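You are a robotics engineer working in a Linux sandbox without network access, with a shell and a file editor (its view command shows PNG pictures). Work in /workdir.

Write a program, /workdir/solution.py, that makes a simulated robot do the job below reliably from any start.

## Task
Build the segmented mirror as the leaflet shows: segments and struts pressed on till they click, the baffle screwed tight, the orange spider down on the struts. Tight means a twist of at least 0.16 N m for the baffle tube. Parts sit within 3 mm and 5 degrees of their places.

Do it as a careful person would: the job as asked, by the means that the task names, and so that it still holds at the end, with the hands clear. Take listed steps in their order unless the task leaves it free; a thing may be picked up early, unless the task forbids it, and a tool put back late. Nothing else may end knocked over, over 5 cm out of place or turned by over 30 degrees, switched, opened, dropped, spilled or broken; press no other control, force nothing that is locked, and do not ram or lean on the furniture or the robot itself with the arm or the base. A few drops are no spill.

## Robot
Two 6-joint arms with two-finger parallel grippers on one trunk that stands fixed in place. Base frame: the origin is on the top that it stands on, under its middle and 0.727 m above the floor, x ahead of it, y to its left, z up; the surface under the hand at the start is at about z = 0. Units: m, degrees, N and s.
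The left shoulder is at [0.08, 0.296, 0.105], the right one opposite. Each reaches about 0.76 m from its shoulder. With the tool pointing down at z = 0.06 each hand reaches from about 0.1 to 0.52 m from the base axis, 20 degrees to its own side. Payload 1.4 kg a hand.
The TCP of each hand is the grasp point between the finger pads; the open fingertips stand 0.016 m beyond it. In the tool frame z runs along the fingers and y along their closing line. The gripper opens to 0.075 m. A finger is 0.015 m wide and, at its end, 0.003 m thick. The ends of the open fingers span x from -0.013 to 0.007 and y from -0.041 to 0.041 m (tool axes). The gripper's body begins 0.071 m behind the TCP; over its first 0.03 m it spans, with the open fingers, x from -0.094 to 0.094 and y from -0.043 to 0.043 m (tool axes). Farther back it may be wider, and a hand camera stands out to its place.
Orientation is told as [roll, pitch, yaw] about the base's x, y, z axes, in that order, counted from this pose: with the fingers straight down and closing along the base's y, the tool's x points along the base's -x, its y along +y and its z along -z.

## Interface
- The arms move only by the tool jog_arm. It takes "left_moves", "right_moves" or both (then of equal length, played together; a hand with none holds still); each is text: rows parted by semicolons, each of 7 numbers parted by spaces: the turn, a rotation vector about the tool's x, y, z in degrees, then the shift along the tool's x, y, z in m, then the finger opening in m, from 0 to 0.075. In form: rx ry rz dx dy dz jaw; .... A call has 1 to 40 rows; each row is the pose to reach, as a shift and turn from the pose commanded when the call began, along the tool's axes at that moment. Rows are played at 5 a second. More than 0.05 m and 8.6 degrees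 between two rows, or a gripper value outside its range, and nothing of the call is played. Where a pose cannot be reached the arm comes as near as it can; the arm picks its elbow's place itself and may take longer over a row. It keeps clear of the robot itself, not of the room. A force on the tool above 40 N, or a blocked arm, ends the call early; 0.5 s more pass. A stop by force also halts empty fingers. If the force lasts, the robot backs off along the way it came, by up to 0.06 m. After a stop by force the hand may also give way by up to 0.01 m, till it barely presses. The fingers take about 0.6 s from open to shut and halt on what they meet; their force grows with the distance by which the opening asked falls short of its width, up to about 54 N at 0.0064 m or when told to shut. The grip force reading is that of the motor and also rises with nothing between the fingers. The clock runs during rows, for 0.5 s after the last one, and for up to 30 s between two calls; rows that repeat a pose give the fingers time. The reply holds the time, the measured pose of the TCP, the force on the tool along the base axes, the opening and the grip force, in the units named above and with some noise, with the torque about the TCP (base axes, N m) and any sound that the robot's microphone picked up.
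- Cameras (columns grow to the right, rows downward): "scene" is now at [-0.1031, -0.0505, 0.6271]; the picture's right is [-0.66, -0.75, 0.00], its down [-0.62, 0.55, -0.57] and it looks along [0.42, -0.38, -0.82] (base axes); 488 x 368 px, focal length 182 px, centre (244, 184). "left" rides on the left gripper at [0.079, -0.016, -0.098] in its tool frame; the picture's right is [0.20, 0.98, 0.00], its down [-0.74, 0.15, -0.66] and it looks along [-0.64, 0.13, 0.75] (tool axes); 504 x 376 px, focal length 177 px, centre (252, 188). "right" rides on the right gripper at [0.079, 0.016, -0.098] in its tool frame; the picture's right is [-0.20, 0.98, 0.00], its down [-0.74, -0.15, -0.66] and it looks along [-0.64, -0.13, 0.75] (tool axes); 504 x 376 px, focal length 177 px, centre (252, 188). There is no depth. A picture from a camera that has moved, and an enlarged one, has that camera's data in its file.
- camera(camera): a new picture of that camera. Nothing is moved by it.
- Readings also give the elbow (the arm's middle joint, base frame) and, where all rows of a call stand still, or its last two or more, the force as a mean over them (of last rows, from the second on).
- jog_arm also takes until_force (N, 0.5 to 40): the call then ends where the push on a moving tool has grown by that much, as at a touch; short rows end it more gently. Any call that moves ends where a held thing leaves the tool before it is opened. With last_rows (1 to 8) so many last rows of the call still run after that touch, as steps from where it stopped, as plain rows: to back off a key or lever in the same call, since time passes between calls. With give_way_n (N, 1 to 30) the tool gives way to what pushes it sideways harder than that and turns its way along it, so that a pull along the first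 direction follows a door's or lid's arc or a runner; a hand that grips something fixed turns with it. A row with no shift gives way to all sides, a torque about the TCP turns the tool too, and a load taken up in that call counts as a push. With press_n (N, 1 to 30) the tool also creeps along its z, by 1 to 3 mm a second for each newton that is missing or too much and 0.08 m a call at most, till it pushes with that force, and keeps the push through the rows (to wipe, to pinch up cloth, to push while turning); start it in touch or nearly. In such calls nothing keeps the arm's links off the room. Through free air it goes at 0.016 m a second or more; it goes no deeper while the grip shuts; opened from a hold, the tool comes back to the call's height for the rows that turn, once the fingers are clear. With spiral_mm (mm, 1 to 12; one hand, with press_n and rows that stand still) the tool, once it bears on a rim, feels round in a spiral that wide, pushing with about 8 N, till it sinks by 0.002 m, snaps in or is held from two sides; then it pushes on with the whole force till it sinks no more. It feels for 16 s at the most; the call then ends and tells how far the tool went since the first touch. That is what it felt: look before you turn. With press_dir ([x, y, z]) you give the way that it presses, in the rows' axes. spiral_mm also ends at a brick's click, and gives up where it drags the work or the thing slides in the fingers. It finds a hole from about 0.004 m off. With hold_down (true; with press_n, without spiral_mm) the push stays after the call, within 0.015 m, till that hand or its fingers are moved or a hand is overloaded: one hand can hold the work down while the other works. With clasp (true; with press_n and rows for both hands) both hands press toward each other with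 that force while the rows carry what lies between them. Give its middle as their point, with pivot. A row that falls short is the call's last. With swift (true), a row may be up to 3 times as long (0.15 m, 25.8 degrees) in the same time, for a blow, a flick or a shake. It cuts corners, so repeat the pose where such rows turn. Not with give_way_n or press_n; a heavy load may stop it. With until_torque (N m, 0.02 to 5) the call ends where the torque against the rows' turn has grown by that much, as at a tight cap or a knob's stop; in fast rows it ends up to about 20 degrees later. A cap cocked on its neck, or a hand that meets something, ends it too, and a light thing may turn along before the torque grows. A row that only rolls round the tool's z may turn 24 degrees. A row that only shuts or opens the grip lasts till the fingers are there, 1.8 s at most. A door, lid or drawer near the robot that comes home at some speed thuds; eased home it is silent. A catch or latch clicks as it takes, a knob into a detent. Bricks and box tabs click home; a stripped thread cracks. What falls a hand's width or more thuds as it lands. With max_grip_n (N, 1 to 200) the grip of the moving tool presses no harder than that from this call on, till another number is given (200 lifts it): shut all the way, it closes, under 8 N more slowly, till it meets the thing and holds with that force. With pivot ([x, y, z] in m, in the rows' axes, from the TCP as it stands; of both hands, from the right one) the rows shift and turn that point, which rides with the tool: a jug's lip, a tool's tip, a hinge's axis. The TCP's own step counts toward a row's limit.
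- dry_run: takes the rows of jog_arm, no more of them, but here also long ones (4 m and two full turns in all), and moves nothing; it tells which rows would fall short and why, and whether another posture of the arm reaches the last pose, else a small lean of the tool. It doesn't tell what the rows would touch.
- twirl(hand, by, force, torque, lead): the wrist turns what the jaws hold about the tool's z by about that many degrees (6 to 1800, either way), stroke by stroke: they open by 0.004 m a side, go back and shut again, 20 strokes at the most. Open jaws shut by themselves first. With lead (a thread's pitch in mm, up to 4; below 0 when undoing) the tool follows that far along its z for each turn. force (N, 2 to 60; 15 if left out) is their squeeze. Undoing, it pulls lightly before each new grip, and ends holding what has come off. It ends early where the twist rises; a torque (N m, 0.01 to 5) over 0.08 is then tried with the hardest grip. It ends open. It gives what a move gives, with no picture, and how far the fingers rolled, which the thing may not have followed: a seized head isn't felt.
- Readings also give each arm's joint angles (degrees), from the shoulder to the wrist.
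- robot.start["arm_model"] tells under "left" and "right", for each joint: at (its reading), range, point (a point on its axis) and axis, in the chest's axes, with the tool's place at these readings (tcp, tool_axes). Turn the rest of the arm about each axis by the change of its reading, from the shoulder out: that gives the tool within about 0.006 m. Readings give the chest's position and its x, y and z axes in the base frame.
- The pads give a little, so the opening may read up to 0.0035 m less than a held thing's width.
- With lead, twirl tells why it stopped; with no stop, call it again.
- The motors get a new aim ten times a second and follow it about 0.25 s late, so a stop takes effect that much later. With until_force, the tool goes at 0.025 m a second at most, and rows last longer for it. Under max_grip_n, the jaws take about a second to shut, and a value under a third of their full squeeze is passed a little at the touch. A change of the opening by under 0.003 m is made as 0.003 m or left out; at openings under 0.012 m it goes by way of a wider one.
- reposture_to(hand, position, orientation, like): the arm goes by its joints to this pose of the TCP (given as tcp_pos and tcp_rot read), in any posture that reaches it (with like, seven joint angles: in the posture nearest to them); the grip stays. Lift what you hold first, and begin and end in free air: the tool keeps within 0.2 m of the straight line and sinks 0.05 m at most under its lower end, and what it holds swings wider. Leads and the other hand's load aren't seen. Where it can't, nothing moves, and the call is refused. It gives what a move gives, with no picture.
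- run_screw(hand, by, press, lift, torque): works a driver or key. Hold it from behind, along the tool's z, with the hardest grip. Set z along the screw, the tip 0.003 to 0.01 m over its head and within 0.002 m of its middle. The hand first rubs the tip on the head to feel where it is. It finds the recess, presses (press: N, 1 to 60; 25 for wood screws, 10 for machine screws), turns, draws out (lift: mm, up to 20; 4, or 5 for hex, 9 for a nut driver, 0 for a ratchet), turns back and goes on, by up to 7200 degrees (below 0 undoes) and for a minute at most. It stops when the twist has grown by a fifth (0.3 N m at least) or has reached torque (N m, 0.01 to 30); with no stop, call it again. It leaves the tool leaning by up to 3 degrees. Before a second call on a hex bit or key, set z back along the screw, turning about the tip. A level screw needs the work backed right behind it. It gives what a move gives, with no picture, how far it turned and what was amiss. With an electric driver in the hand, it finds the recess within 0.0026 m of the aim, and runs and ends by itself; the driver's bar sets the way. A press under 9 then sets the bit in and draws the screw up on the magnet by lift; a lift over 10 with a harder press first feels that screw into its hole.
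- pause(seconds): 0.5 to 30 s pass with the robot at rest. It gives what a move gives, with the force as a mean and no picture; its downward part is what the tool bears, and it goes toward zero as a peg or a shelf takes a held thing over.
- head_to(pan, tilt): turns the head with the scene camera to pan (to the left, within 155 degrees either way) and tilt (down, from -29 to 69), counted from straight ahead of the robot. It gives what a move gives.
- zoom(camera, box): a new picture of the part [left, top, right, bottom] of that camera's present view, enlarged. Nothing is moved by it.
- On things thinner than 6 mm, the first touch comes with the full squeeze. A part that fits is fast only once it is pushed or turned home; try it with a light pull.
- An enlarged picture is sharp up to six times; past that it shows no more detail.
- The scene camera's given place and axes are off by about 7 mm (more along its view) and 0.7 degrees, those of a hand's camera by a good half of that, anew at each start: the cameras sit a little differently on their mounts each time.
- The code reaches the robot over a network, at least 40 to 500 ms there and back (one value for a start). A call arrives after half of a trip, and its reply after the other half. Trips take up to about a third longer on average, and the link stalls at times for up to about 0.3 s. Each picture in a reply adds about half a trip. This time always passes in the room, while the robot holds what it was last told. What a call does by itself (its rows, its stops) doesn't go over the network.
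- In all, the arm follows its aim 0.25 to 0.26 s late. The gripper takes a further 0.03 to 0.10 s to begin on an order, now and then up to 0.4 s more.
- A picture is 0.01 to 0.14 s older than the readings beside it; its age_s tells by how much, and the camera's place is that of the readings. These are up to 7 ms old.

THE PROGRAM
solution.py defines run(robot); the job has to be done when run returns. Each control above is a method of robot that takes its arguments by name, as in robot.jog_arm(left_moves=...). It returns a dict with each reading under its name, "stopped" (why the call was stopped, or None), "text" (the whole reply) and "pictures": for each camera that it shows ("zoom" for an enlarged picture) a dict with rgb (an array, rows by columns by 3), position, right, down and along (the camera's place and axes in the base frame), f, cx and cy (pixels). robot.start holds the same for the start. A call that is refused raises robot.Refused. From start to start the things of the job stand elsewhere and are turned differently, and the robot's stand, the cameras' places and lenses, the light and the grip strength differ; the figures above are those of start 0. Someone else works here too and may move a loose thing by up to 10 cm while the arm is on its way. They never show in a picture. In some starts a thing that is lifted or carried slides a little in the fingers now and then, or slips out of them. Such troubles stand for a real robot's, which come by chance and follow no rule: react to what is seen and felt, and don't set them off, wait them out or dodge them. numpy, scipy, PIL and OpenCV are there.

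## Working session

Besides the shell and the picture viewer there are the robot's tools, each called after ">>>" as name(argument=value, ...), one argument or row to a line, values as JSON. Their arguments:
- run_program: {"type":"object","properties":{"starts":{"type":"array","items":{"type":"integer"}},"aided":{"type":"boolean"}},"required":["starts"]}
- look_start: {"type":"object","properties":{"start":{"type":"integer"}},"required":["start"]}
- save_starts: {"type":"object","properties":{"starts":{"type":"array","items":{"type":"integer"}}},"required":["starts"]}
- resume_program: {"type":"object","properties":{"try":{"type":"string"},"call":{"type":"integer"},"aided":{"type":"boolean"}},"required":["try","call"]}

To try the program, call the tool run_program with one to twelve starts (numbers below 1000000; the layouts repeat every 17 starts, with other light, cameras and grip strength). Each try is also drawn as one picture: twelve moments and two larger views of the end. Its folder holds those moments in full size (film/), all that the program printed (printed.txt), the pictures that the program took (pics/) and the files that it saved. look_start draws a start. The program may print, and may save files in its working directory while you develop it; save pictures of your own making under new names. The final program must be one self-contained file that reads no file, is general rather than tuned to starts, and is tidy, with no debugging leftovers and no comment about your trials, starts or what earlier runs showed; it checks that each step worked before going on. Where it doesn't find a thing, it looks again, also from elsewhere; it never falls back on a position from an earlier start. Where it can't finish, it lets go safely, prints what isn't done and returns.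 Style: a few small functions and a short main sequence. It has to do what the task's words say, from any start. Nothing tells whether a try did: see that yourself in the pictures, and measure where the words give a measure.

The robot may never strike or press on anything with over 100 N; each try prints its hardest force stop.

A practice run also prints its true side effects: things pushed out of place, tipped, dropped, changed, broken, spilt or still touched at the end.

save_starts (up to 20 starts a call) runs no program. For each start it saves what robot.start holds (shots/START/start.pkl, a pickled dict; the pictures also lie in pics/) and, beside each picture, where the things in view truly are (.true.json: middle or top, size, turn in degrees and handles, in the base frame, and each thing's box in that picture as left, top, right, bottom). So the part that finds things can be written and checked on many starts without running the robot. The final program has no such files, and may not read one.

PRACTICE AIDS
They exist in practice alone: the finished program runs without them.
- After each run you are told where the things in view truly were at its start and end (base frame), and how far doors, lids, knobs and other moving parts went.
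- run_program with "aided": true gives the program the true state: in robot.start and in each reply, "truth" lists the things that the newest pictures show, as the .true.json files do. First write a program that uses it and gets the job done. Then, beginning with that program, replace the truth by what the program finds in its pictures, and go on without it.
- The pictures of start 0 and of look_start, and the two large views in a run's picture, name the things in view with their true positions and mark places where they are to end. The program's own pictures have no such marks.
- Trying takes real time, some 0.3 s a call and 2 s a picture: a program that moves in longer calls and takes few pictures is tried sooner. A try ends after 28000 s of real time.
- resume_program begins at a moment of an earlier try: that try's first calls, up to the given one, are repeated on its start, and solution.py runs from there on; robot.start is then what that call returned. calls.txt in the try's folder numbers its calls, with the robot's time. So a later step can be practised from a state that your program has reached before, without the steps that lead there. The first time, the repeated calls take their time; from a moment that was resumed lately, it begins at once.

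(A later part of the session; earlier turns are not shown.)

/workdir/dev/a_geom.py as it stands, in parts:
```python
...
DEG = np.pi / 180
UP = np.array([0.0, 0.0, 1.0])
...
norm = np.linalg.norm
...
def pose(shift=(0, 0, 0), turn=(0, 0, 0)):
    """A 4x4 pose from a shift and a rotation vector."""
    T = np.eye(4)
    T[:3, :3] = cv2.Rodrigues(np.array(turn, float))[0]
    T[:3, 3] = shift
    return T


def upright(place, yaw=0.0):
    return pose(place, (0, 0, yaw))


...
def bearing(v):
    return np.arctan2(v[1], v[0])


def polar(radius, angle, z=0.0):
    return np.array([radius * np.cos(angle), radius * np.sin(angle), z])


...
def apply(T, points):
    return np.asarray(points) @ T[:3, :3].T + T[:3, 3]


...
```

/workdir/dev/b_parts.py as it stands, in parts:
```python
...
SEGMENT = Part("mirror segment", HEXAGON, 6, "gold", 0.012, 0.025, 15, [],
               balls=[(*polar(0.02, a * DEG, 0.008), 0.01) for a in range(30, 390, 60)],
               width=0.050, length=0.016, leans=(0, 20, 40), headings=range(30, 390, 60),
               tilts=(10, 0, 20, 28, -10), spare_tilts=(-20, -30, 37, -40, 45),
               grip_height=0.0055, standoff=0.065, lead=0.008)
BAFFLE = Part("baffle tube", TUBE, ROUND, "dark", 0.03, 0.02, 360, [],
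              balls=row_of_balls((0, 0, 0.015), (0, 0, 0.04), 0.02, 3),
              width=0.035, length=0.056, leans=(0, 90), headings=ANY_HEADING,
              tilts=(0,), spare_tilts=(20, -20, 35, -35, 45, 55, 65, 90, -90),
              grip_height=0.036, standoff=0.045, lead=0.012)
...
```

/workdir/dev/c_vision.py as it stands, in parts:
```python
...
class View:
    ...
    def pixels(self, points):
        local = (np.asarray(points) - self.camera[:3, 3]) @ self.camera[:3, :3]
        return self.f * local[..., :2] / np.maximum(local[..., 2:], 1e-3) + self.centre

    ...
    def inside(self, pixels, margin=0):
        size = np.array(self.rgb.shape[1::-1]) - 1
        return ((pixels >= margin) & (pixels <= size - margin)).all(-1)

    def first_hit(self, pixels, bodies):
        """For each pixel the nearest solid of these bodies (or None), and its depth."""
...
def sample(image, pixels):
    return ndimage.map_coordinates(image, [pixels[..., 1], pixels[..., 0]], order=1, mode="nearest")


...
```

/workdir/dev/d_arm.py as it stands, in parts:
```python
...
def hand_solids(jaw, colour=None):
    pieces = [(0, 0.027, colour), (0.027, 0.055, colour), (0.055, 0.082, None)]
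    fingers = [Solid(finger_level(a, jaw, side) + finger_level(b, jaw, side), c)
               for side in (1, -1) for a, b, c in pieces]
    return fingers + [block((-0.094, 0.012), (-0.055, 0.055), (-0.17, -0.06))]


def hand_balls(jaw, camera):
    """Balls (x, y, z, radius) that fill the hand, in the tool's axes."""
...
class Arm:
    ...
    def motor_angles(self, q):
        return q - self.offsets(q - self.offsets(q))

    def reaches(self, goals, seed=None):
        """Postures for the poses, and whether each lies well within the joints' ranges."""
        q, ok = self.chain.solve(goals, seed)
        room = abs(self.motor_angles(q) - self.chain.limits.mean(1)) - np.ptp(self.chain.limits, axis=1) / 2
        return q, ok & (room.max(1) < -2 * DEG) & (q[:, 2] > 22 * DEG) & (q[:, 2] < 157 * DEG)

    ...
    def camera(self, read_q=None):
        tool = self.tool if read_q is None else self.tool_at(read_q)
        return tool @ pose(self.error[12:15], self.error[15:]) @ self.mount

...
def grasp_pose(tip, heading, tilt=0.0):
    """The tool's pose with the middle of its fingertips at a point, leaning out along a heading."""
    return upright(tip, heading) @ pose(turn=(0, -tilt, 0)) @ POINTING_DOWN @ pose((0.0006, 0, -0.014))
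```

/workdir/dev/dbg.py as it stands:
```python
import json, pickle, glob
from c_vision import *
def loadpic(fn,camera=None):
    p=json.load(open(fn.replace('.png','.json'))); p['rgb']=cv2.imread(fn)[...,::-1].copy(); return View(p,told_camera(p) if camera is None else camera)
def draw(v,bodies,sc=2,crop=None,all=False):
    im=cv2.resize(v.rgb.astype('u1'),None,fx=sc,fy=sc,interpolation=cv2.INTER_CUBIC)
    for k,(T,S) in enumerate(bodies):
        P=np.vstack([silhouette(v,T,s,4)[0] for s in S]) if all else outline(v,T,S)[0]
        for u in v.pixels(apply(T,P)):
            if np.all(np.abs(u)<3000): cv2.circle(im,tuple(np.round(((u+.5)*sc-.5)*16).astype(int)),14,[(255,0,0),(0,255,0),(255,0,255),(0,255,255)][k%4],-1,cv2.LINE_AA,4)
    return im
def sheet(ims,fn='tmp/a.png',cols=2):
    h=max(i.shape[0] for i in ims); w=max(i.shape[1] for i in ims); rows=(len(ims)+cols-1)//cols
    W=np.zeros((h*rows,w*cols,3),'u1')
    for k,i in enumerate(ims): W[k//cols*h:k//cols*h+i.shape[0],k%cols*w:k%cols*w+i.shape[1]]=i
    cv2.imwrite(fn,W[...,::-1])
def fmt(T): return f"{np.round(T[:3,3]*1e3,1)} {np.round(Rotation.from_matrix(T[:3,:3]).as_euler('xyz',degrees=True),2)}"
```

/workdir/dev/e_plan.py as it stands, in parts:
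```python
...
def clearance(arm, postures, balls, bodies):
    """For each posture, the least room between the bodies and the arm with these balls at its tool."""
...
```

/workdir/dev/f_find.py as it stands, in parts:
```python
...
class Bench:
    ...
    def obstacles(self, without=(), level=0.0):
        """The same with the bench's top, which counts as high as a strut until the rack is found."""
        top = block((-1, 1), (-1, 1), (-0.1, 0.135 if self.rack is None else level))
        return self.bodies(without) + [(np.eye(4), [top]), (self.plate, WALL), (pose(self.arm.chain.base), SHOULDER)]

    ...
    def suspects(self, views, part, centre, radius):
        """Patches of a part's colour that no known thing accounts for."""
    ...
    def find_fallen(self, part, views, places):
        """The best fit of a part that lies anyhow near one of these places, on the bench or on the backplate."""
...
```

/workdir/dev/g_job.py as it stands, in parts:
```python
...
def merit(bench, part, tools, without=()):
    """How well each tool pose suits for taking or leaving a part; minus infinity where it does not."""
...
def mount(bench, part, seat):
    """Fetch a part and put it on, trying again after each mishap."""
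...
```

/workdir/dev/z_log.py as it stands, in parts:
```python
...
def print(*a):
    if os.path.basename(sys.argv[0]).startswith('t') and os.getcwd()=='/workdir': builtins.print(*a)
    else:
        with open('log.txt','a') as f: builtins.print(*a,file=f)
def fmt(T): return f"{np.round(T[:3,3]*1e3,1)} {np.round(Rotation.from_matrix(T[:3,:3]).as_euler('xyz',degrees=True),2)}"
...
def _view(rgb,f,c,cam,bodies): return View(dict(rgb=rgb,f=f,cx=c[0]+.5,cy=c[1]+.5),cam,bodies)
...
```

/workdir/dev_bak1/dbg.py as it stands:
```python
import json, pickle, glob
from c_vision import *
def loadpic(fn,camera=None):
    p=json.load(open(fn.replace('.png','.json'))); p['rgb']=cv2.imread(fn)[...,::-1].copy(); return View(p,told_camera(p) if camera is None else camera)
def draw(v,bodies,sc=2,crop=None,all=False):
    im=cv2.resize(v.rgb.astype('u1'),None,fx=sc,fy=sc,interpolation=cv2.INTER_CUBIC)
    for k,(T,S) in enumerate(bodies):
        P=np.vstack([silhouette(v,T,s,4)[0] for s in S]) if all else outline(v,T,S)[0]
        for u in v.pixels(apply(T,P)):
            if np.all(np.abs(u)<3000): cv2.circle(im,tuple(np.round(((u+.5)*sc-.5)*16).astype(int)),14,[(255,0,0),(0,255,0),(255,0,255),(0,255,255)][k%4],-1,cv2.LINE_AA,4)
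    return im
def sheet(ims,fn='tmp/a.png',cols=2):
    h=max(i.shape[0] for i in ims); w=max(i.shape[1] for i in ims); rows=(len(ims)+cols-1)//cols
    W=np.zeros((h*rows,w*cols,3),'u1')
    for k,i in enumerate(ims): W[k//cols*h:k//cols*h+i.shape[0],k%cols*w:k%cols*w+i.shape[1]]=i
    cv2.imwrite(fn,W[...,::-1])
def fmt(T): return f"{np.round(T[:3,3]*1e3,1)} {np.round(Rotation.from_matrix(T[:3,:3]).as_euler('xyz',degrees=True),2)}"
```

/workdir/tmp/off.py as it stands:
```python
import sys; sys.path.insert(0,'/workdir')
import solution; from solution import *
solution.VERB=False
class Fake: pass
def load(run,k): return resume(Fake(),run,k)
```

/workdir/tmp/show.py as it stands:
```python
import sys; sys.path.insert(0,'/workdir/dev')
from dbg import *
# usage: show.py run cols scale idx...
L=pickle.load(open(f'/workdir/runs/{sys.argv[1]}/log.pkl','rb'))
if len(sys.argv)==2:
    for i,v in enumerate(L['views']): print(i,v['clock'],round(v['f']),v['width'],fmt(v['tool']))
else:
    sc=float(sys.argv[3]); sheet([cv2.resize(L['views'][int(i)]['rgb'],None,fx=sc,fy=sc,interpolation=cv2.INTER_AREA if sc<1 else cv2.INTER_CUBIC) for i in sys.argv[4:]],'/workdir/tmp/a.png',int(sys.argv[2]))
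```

```bash
cd /workdir; cat > tmp/t1.py <<'E'
from off import *
for run in ('024_start4','024_start14','023_start0','023_start9','023_start13','025_start3'):
    b=load(run,6); arm=b.arm
    tip=b.plate[:3,3]+UP*0.038
    hs=np.arange(130,-131,-10); headings=bearing(tip-arm.chain.base)+np.radians(hs)
    tools=np.array([grasp_pose(tip,h) for h in headings])
    q,ok=arm.reaches(tools)
    b.loose=[t for t in b.loose if t.kind is not BAFFLE]
    room=clearance(arm,q,hand_balls(.049,arm.mount[:3,3]),b.obstacles())
    print(run,np.round(arm.error[:6]/DEG,1),np.round(arm.chain.limits/DEG).tolist()); print(' ok',hs[ok]); print(' room',np.round(room[ok]*1e3)); print(' merit',hs[merit(b,BAFFLE,tools)>-np.inf]); print(' j4',np.round(arm.motor_angles(q)[:,3]/DEG))
E
python3 tmp/t1.py
```

```text
024_start4 [ 0.  -0.1 -0.2 -4.   1.4  0.8] [[-148.0, 173.0], [-88.0, 118.0], [2.0, 175.0], [-88.0, 88.0], [2.0, 178.0], [-118.0, 118.0]]
 ok [ 120  110  100   90   80   70   60   50   40   30   20   10    0  -10  -20  -30  -40  -50  -60  -70  -80  -90 -100 -110 -120]
 room [19. 19. 19. 19. 19. 19. 19. 19. 19. 19. 19. 19. 19. 19. 19. 19. 19. 19. 19. 19. 19. 19. 19. 19. 19.]
 merit [ 120  110  100   90   80   70  -70  -80  -90 -100 -110 -120]
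 j4 [72. 72. 73. 73. 74. 75. 76. 76. 77. 78. 78. 79. 79. 79. 79. 79. 78. 78. 77. 76. 76. 75. 74. 73. 73. 72. 72.]
024_start14 [-0.  -0.1 -0.2 -5.7 -1.8 -3.7] [[-148.0, 173.0], [-88.0, 118.0], [2.0, 175.0], [-88.0, 88.0], [2.0, 178.0], [-118.0, 118.0]]
 ok [ 120  110  100   90   80   70   60   50   40   30   20   10    0  -10  -20  -30  -40  -50  -60  -70  -80  -90 -100 -110]
 room [19. 19. 19. 19. 19. 19. 19. 19. 19. 19. 19. 19. 19. 19. 19. 19. 19. 19. 19. 19. 19. 19. 19. 19.]
 merit [ 120  110  100 -100 -110]
 j4 [74. 75. 75. 76. 77. 77. 78. 79. 80. 80. 81. 81. 82. 82. 82. 81. 81. 80. 80. 79. 78. 77. 77. 76. 75. 75. 74.]
023_start0 [ 0.  -0.2  0.4  0.4 -1.4  2.4] [[-148.0, 173.0], [-88.0, 118.0], [2.0, 175.0], [-88.0, 88.0], [2.0, 178.0], [-118.0, 118.0]]
 ok [ 120  110  100   90   80   70   60   50   40   30   20   10    0  -10  -20  -30  -40  -50  -60  -70  -80  -90 -100 -110 -120]
 room [19. 19. 19. 19. 19. 19. 19. 19. 19. 19. 19. 19. 19. 19. 19. 19. 19. 19. 19. 19. 19. 19. 19. 19. 19.]
 merit [ 120  110  100   90   80   70   60   50   40   30   20   10    0  -10  -20  -30  -40  -50  -60  -70  -80  -90 -100 -110 -120]
 j4 [66. 67. 67. 67. 68. 68. 69. 70. 70. 71. 71. 71. 72. 72. 72. 71. 71. 71. 70. 70. 69. 68. 68. 67. 67. 67. 66.]
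023_start9 [-0.  -0.   0.  -1.2 -0.6 -0.3] [[-148.0, 173.0], [-88.0, 118.0], [2.0, 175.0], [-88.0, 88.0], [2.0, 178.0], [-118.0, 118.0]]
 ok [ 120  110  100   90   80   70   60   50   40   30   20   10    0  -10  -20  -30  -40  -50  -60  -70  -80  -90 -100 -110 -120]
 room [19. 19. 19. 19. 19. 19. 19. 19. 19. 19. 19. 19. 19. 19. 19. 19. 19. 19. 19. 19. 19. 19. 19. 19. 19.]
 merit [ 120  110  100   90   80   70   60   50   40   30   20   10    0  -10  -20  -30  -40  -50  -60  -70  -80  -90 -100 -110 -120]
 j4 [67. 67. 68. 68. 69. 69. 70. 70. 70. 71. 71. 72. 72. 72. 72. 72. 71. 71. 70. 70. 70. 69. 69. 68. 68. 67. 67.]
023_start13 [ 0.  -0.3 -0.1 -2.6 -1.7 -3.6] [[-148.0, 173.0], [-88.0, 118.0], [2.0, 175.0], [-88.0, 88.0], [2.0, 178.0], [-118.0, 118.0]]
 ok [ 120  110  100   90   80   70   60   50   40   30   20   10    0  -10  -20  -30  -40  -50  -60  -70  -80  -90 -100 -110 -120]
 room [19. 19. 19. 19. 19. 19. 19. 19. 19. 19. 19. 19. 19. 19. 19. 19. 19. 19. 19. 19. 19. 19. 19. 19. 19.]
 merit [ 120  110  100   90   80   70   60   50   40   30   20   10    0  -10  -20  -30  -40  -50  -60  -70  -80  -90 -100 -110 -120]
 j4 [69. 69. 68. 68. 68. 68. 68. 68. 68. 68. 68. 68. 68. 68. 68. 68. 68. 68. 68. 68. 68. 68. 68. 68. 68. 69. 69.]
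025_start3 [ 0.  -0.4 -0.3 -6.6  2.   0. ] [[-148.0, 173.0], [-88.0, 118.0], [2.0, 175.0], [-88.0, 88.0], [2.0, 178.0], [-118.0, 118.0]]
 ok [ 120  110  100   90   80   70   60   50   40   30   20   10    0  -10  -20  -30  -40  -50  -60  -70  -80  -90 -100 -110 -120]
 room [19. 19. 19. 19. 19. 19. 19. 19. 19. 19. 19. 19. 19. 19. 19. 19. 19. 19. 19. 19. 19. 19. 19. 19. 19.]
 merit [ 120  110  100   90   80   70   60   50   40   30   20   10    0  -10  -20  -30  -40  -50  -60  -70  -80  -90 -100 -110 -120]
 j4 [74. 73. 73. 73. 72. 72. 72. 72. 72. 72. 72. 72. 72. 72. 72. 72. 72. 72. 72. 72. 72. 72. 72. 73. 73. 73. 74.]
```

```bash
cd /workdir; cp -r dev dev_bak2; cat > tmp/t1.py <<'E'
from off import *
import pickle
def roughness(view,T,solids,points):
    world=apply(T,points); px=view.pixels(world)
    hit,depth=view.first_hit(px,[(T,solids),*view.bodies])
    sunk=(world-view.camera[:3,3])@view.camera[:3,2]-depth
    seen=view.inside(px,3)&(sunk<0.002)&np.isin(hit,solids)
    scale=max(0.7,0.0004*view.f/norm(T[:3,3]-view.camera[:3,3]))
    grey=np.log(view.rgb.sum(2)+30)
    fine=abs(cv2.GaussianBlur(grey,(0,0),scale)-cv2.GaussianBlur(grey,(0,0),3*scale))
    return sample(fine,px[seen])
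ring=lambda rs,zs:[polar(r,a*DEG,z) for r in rs for z in zs for a in range(0,360,7)]
M={SEGMENT:(ring((.003,.005,.007),(.001,)),ring((.013,.016,.019),(.001,))),BAFFLE:(ring((.0164,),(.038,.044,.05)),ring((.016,),(.006,.012,.018)))}
for s,ks in ((2,(1,2,5,6,7)),(9,(1,2,4))):
  for k in ks:
    b=load(f'022_start{s}',f'seek{k}'); L=pickle.load(open(f'/workdir/runs/022_start{s}/log.pkl','rb')); name,point=L['seeks'][k-1][:2]
    part=SEGMENT if 'seg' in name else BAFFLE; views=b.extra
    solution.print=lambda *a:None
    f=b.find_fallen(part,views,[point]+b.suspects(views,part,point,0.16))
    flip=pose(UP*part.length,(np.pi,0,0))
    print(s,k,name,fmt(f.pose),round(f.share,2))
    for H in (f.pose,f.pose@flip):
        print('    ',[[(len(r),round(float(r.mean()),3)) if len(r) else None for r in (roughness(v,H,part.solids,p) for p in M[part])] for v in views])
E
python3 tmp/t1.py
```

```text
2 1 mirror segment [ 376.5 -394.1   -0.2] [ -1.3    5.57 150.92] 0.75
     [[None, None], [None, None], [None, None]]
     [[(156, 0.151), (156, 0.006)], [(156, 0.168), (156, 0.01)], [(156, 0.122), (156, 0.011)]]
2 2 mirror segment [ 360.1 -259.6   36.6] [-17.35   0.98 -25.89] 0.72
     [[None, None], [None, None], [None, None]]
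     [[(156, 0.006), (156, 0.013)], [(156, 0.008), (156, 0.009)], [(156, 0.005), (156, 0.006)]]
2 5 baffle tube [ 329.4 -442.4   16.6] [ -0.07  89.73 -29.93] 1.0
     [[(57, 0.045), (55, 0.037)], [(54, 0.05), (54, 0.03)], [(57, 0.048), (53, 0.029)]]
     [[(60, 0.044), (51, 0.028)], [(58, 0.039), (50, 0.032)], [(60, 0.049), (54, 0.03)]]
2 6 baffle tube [202.3 -67.2  20.2] [178.72  86.97 141.36] 0.99
     [[(54, 0.046), (48, 0.043)], [(57, 0.056), (53, 0.055)], [(51, 0.075), (50, 0.037)]]
     [[(52, 0.06), (51, 0.036)], [(54, 0.056), (53, 0.041)], [(54, 0.048), (45, 0.047)]]
2 7 baffle tube [190.8 -37.7   1.4] [1.14 0.25 0.  ] 0.98
     [[(38, 0.051), (14, 0.184)], [(16, 0.038), None], [None, None]]
     [[(29, 0.133), (25, 0.04)], [(5, 0.07), (3, 0.085)], [None, None]]
9 1 mirror segment [310.1 121.    1.4] [ 1.15 -2.28 -1.51] 0.68
     [[None, None], [None, None], [None, None]]
     [[(156, 0.145), (156, 0.006)], [(156, 0.187), (156, 0.006)], [(156, 0.266), (156, 0.012)]]
9 2 mirror segment [331.7 240.7  37.6] [  14.86   17.95 -153.38] 0.94
     [[None, None], [None, None], [None, None]]
     [[(156, 0.006), (156, 0.005)], [(156, 0.008), (156, 0.012)], [(156, 0.005), (156, 0.006)]]
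9 4 baffle tube [180.9 344.9  17.2] [ 0.21 89.9  19.78] 1.0
     [[(56, 0.038), (54, 0.02)], [(57, 0.046), (57, 0.021)], [(60, 0.047), (56, 0.024)]]
     [[(57, 0.03), (53, 0.023)], [(57, 0.025), (52, 0.024)], [(58, 0.032), (53, 0.023)]]
```

```bash
cd /workdir; python3 tmp/show.py 022_start2 | sed -n 55,80p; python3 tmp/show.py 022_start2 3 1.2 60 61 67 68 75 76
```

```text
54 430.7 386 0.0486 [ 376.5 -448.    95.5] [-179.7     0.39  153.13]
55 434.4 350 0.0486 [ 374.8 -450.9   73.3] [-1.8000e+02  1.6000e-01  1.5366e+02]
56 441.1 444 0.0326 [ 374.8 -450.9   84.6] [-1.7995e+02  2.0000e-02  1.5460e+02]
57 453.1 177 0.0486 [ 368.8 -492.7  167.4] [-179.94    9.57 -148.41]
58 456.5 177 0.0486 [ 366.5 -463.1  168.9] [179.74   9.75 152.39]
59 460.0 177 0.0486 [ 391.5 -449.9  171. ] [179.72  10.09  92.16]
60 469.6 370 0.0486 [ 364.3 -462.6   73.5] [-179.59    0.49  149.72]
61 472.4 328 0.0486 [ 366.6 -464.2   48.6] [-179.88   -3.36  149.44]
62 478.3 408 0.0326 [ 365.3 -462.6   61.9] [-179.82   -4.12  149.5 ]
63 483.5 406 0.0326 [ 229.4 -107.6   64.8] [165.04   0.55 142.27]
64 502.4 177 0.0454 [ 230.6 -115.5  167.5] [-179.85    9.78  -67.98]
65 505.7 177 0.0454 [ 203.3 -112.1  168.2] [ 179.99    9.93 -127.07]
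66 509.2 177 0.0454 [192.9 -86.5 168.4] [179.7   10.01 172.92]
67 520.0 329 0.0493 [ 254.4 -105.    67. ] [-179.65  -27.46  142.67]
68 523.7 283 0.0493 [ 242.5 -101.8   46.2] [179.73 -26.74 140.92]
69 529.7 398 0.032 [235.1 -94.4  63.5] [179.91 -26.63 141.75]
70 537.4 393 0.032 [245.4 -70.3  84. ] [177.19  64.83 -85.71]
71 555.4 393 0.049 [246.6 -63.2  98.2] [ 179.96    0.42 -128.63]
72 559.0 177 0.049 [258.2 -87.7 166.6] [-179.86    9.83  -68.57]
73 562.5 177 0.049 [228.9 -84.9 167.2] [ 180.      9.79 -127.91]
74 566.0 177 0.049 [219.2 -57.5 168.7] [179.7   10.04 172.11]
75 580.1 392 0.049 [189.7 -38.   99.8] [-1.7963e+02  1.0000e-02 -1.2040e+02]
76 582.8 350 0.049 [188.9 -37.6  74.2] [-1.7983e+02  1.0000e-02 -1.1776e+02]
77 590.6 444 0.0326 [191.6 -36.5  89.5] [ 1.8000e+02  9.0000e-02 -1.1538e+02]
78 595.5 336 0.0326 [ 404.7 -252.1  120.1] [-179.29    0.25  166.34]
79 598.6 339 0.0326 [ 405.2 -252.1  104.5] [-1.7904e+02  1.1000e-01  1.6646e+02]
```

View /workdir/tmp/a.png

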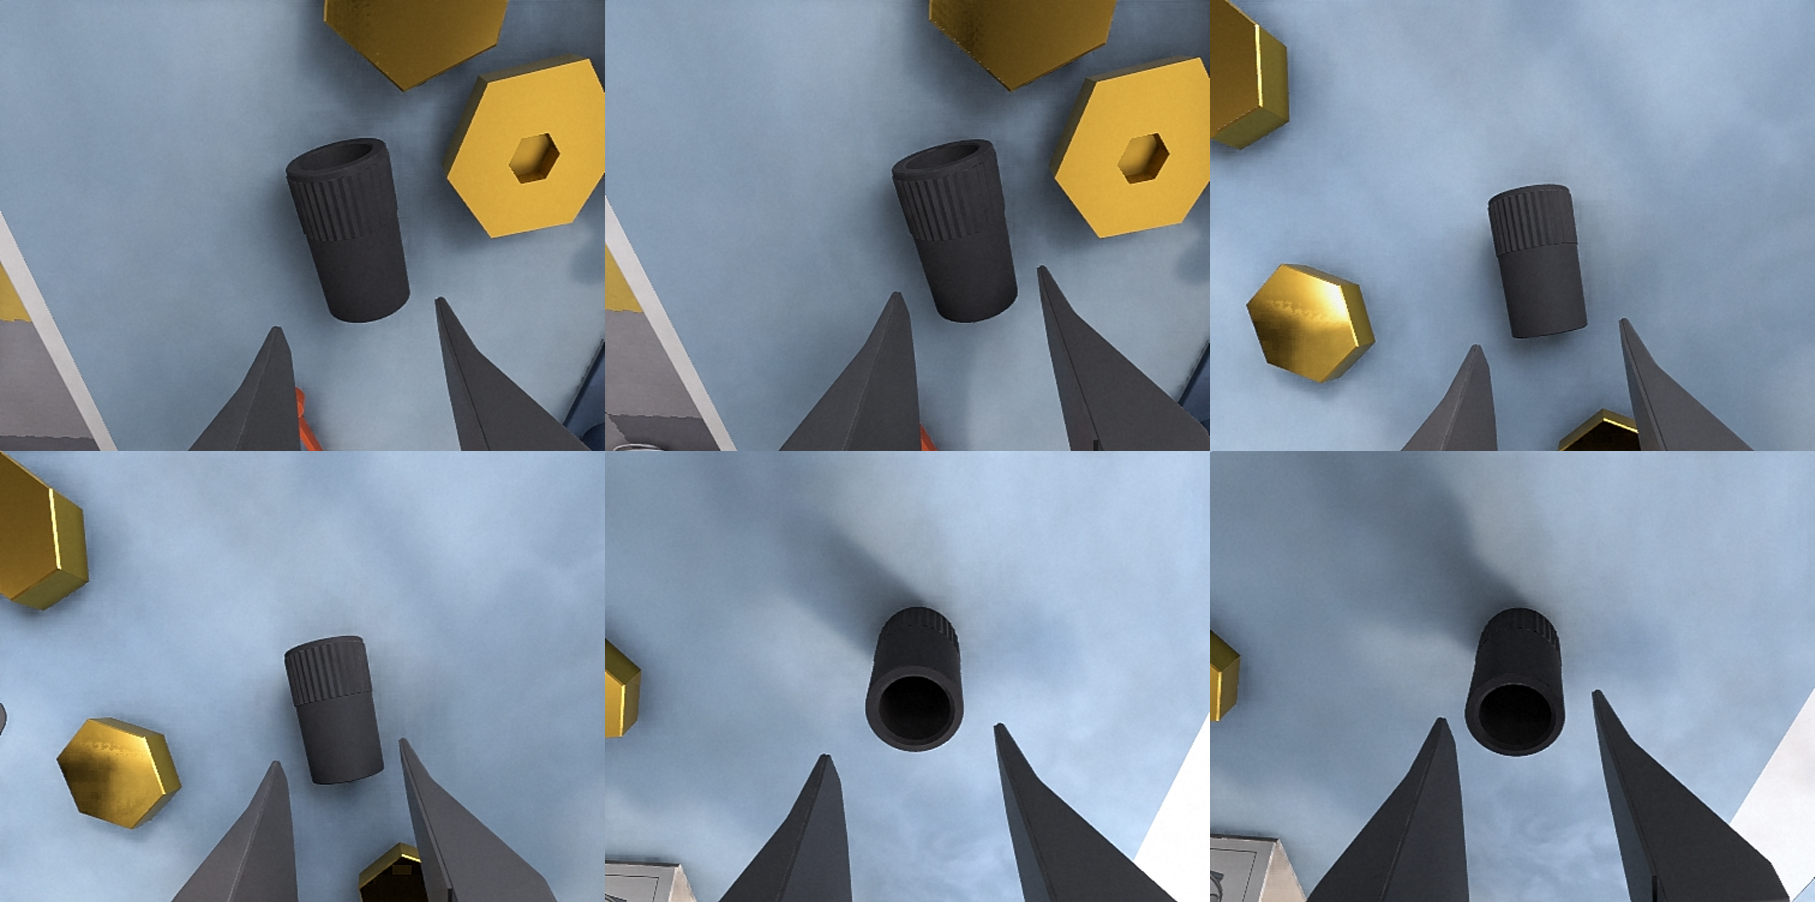

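```bash
cd /workdir; cat > tmp/t1.py <<'E'
from off import *
import pickle
def roughness(view,T,solids,points):
    world=apply(T,points); px=view.pixels(world)
    hit,depth=view.first_hit(px,[(T,solids),*view.bodies])
    sunk=(world-view.camera[:3,3])@view.camera[:3,2]-depth
    seen=view.inside(px,3)&(sunk<0.003)&np.isin(hit,solids)
    fine=ndimage.gaussian_gradient_magnitude(np.log(view.rgb.sum(2)+30),1.0)
    return sample(fine,px[seen])
ring=lambda rs,zs:[polar(r,a*DEG,z) for r in rs for z in zs for a in range(0,360,7)]
M={SEGMENT:(ring((.006,.0075,.009),(.001,)),ring((.014,.017,.02),(.001,))),BAFFLE:(ring((.0163,),(.038,.043,.048)),ring((.016,),(.008,.013,.018)))}
flip=lambda part:pose(UP*part.length,(np.pi,0,0))
L=pickle.load(open(f'/workdir/runs/022_start2/log.pkl','rb'))
def V(i):
    v=L['views'][i]; return solution._view(v['rgb'],v['f'],v['centre'],v['camera'],[(v['tool'],hand_solids(v['width']))])
def rep(v,T,part):
    for H in (T,T@flip(part)):
        print('    ',[(len(r),round(float(r.mean()),3),round(float(np.median(r)),3)) if len(r) else None for r in (roughness(v,H,part.solids,p) for p in M[part])])
for i in (54,55,60,61,67,68,75,76):
    f=[f for f in L['fits'] if f['views'][0]==i][-1]; T=f['pose']
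    if len(f['views'])>1: T=T@pose(-UP*.028)
    print(i,fmt(T)); rep(V(i),T,BAFFLE)
for i in (14,15,16): print(i); rep(V(i),upright((.3765,-.3941,0),151*DEG),SEGMENT)
for f in L['fits']:
    if not isinstance(f['solids'],int) and len(f['solids'])==1 and f['solids'][0][1]=='gold' and f['spread'][0]==0.003 and len(f['views'])==1 and f['spread'][2]==0.002 and f['share']>.5: print(f['views'],fmt(f['pose'])); rep(V(f['views'][0]),f['pose'],SEGMENT)
E
python3 tmp/t1.py
```

```text
54 [ 375.5 -450.9    0.6] [-0.58  0.28  3.77]
     [(27, 0.04, 0.035), (6, 0.013, 0.013)]
     [(19, 0.014, 0.015), (27, 0.047, 0.04)]
55 [ 375.8 -450.3    0.7] [-0.51  0.25  4.58]
     [(34, 0.046, 0.043), (17, 0.015, 0.015)]
     [(27, 0.013, 0.012), (34, 0.044, 0.044)]
60 [ 353.3 -456.2   17.9] [-179.78   86.75  149.87]
     [(52, 0.005, 0.005), (56, 0.013, 0.011)]
     [(57, 0.012, 0.012), (51, 0.005, 0.005)]
61 [ 352.2 -456.3   18.6] [-179.49   85.73  149.78]
     [(49, 0.008, 0.007), (54, 0.016, 0.014)]
     [(57, 0.017, 0.014), (50, 0.007, 0.007)]
67 [222.6 -85.3  18.8] [179.06  88.25 140.13]
     [(60, 0.008, 0.007), (60, 0.015, 0.013)]
     [(63, 0.017, 0.013), (60, 0.009, 0.007)]
68 [222.3 -84.8  19.1] [179.01  87.92 140.43]
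     [(60, 0.008, 0.007), (59, 0.016, 0.012)]
     [(60, 0.016, 0.013), (59, 0.008, 0.007)]
75 [189.5 -37.4   1.2] [0.11 1.1  2.28]
     [(29, 0.011, 0.011), (7, 0.031, 0.027)]
     [(21, 0.043, 0.041), (28, 0.011, 0.01)]
76 [190.1 -37.9   2. ] [0.12 1.13 4.41]
     [(38, 0.015, 0.014), (22, 0.036, 0.025)]
     [(27, 0.052, 0.038), (35, 0.013, 0.012)]
14
     [None, None]
     [(156, 0.205, 0.142), (156, 0.005, 0.004)]
15
     [None, None]
     [(156, 0.214, 0.212), (156, 0.008, 0.008)]
16
     [None, None]
     [(156, 0.15, 0.164), (156, 0.007, 0.007)]
[11] [162.3  67.5   5.7] [ 0.72  0.37 -4.77]
     [None, None]
     [(156, 0.071, 0.05), (156, 0.042, 0.024)]
[12] [161.3  67.9   6.3] [ 0.76  0.54 -4.35]
     [None, None]
     [(156, 0.055, 0.021), (156, 0.048, 0.024)]
[17] [257.1 -43.8   2.1] [ 0.18 -0.26 -1.87]
     [None, None]
     [(156, 0.005, 0.005), (156, 0.006, 0.005)]
[18] [257.2 -44.3   2.3] [ 0.44 -0.11 -1.74]
     [None, None]
     [(156, 0.005, 0.005), (156, 0.016, 0.009)]
```

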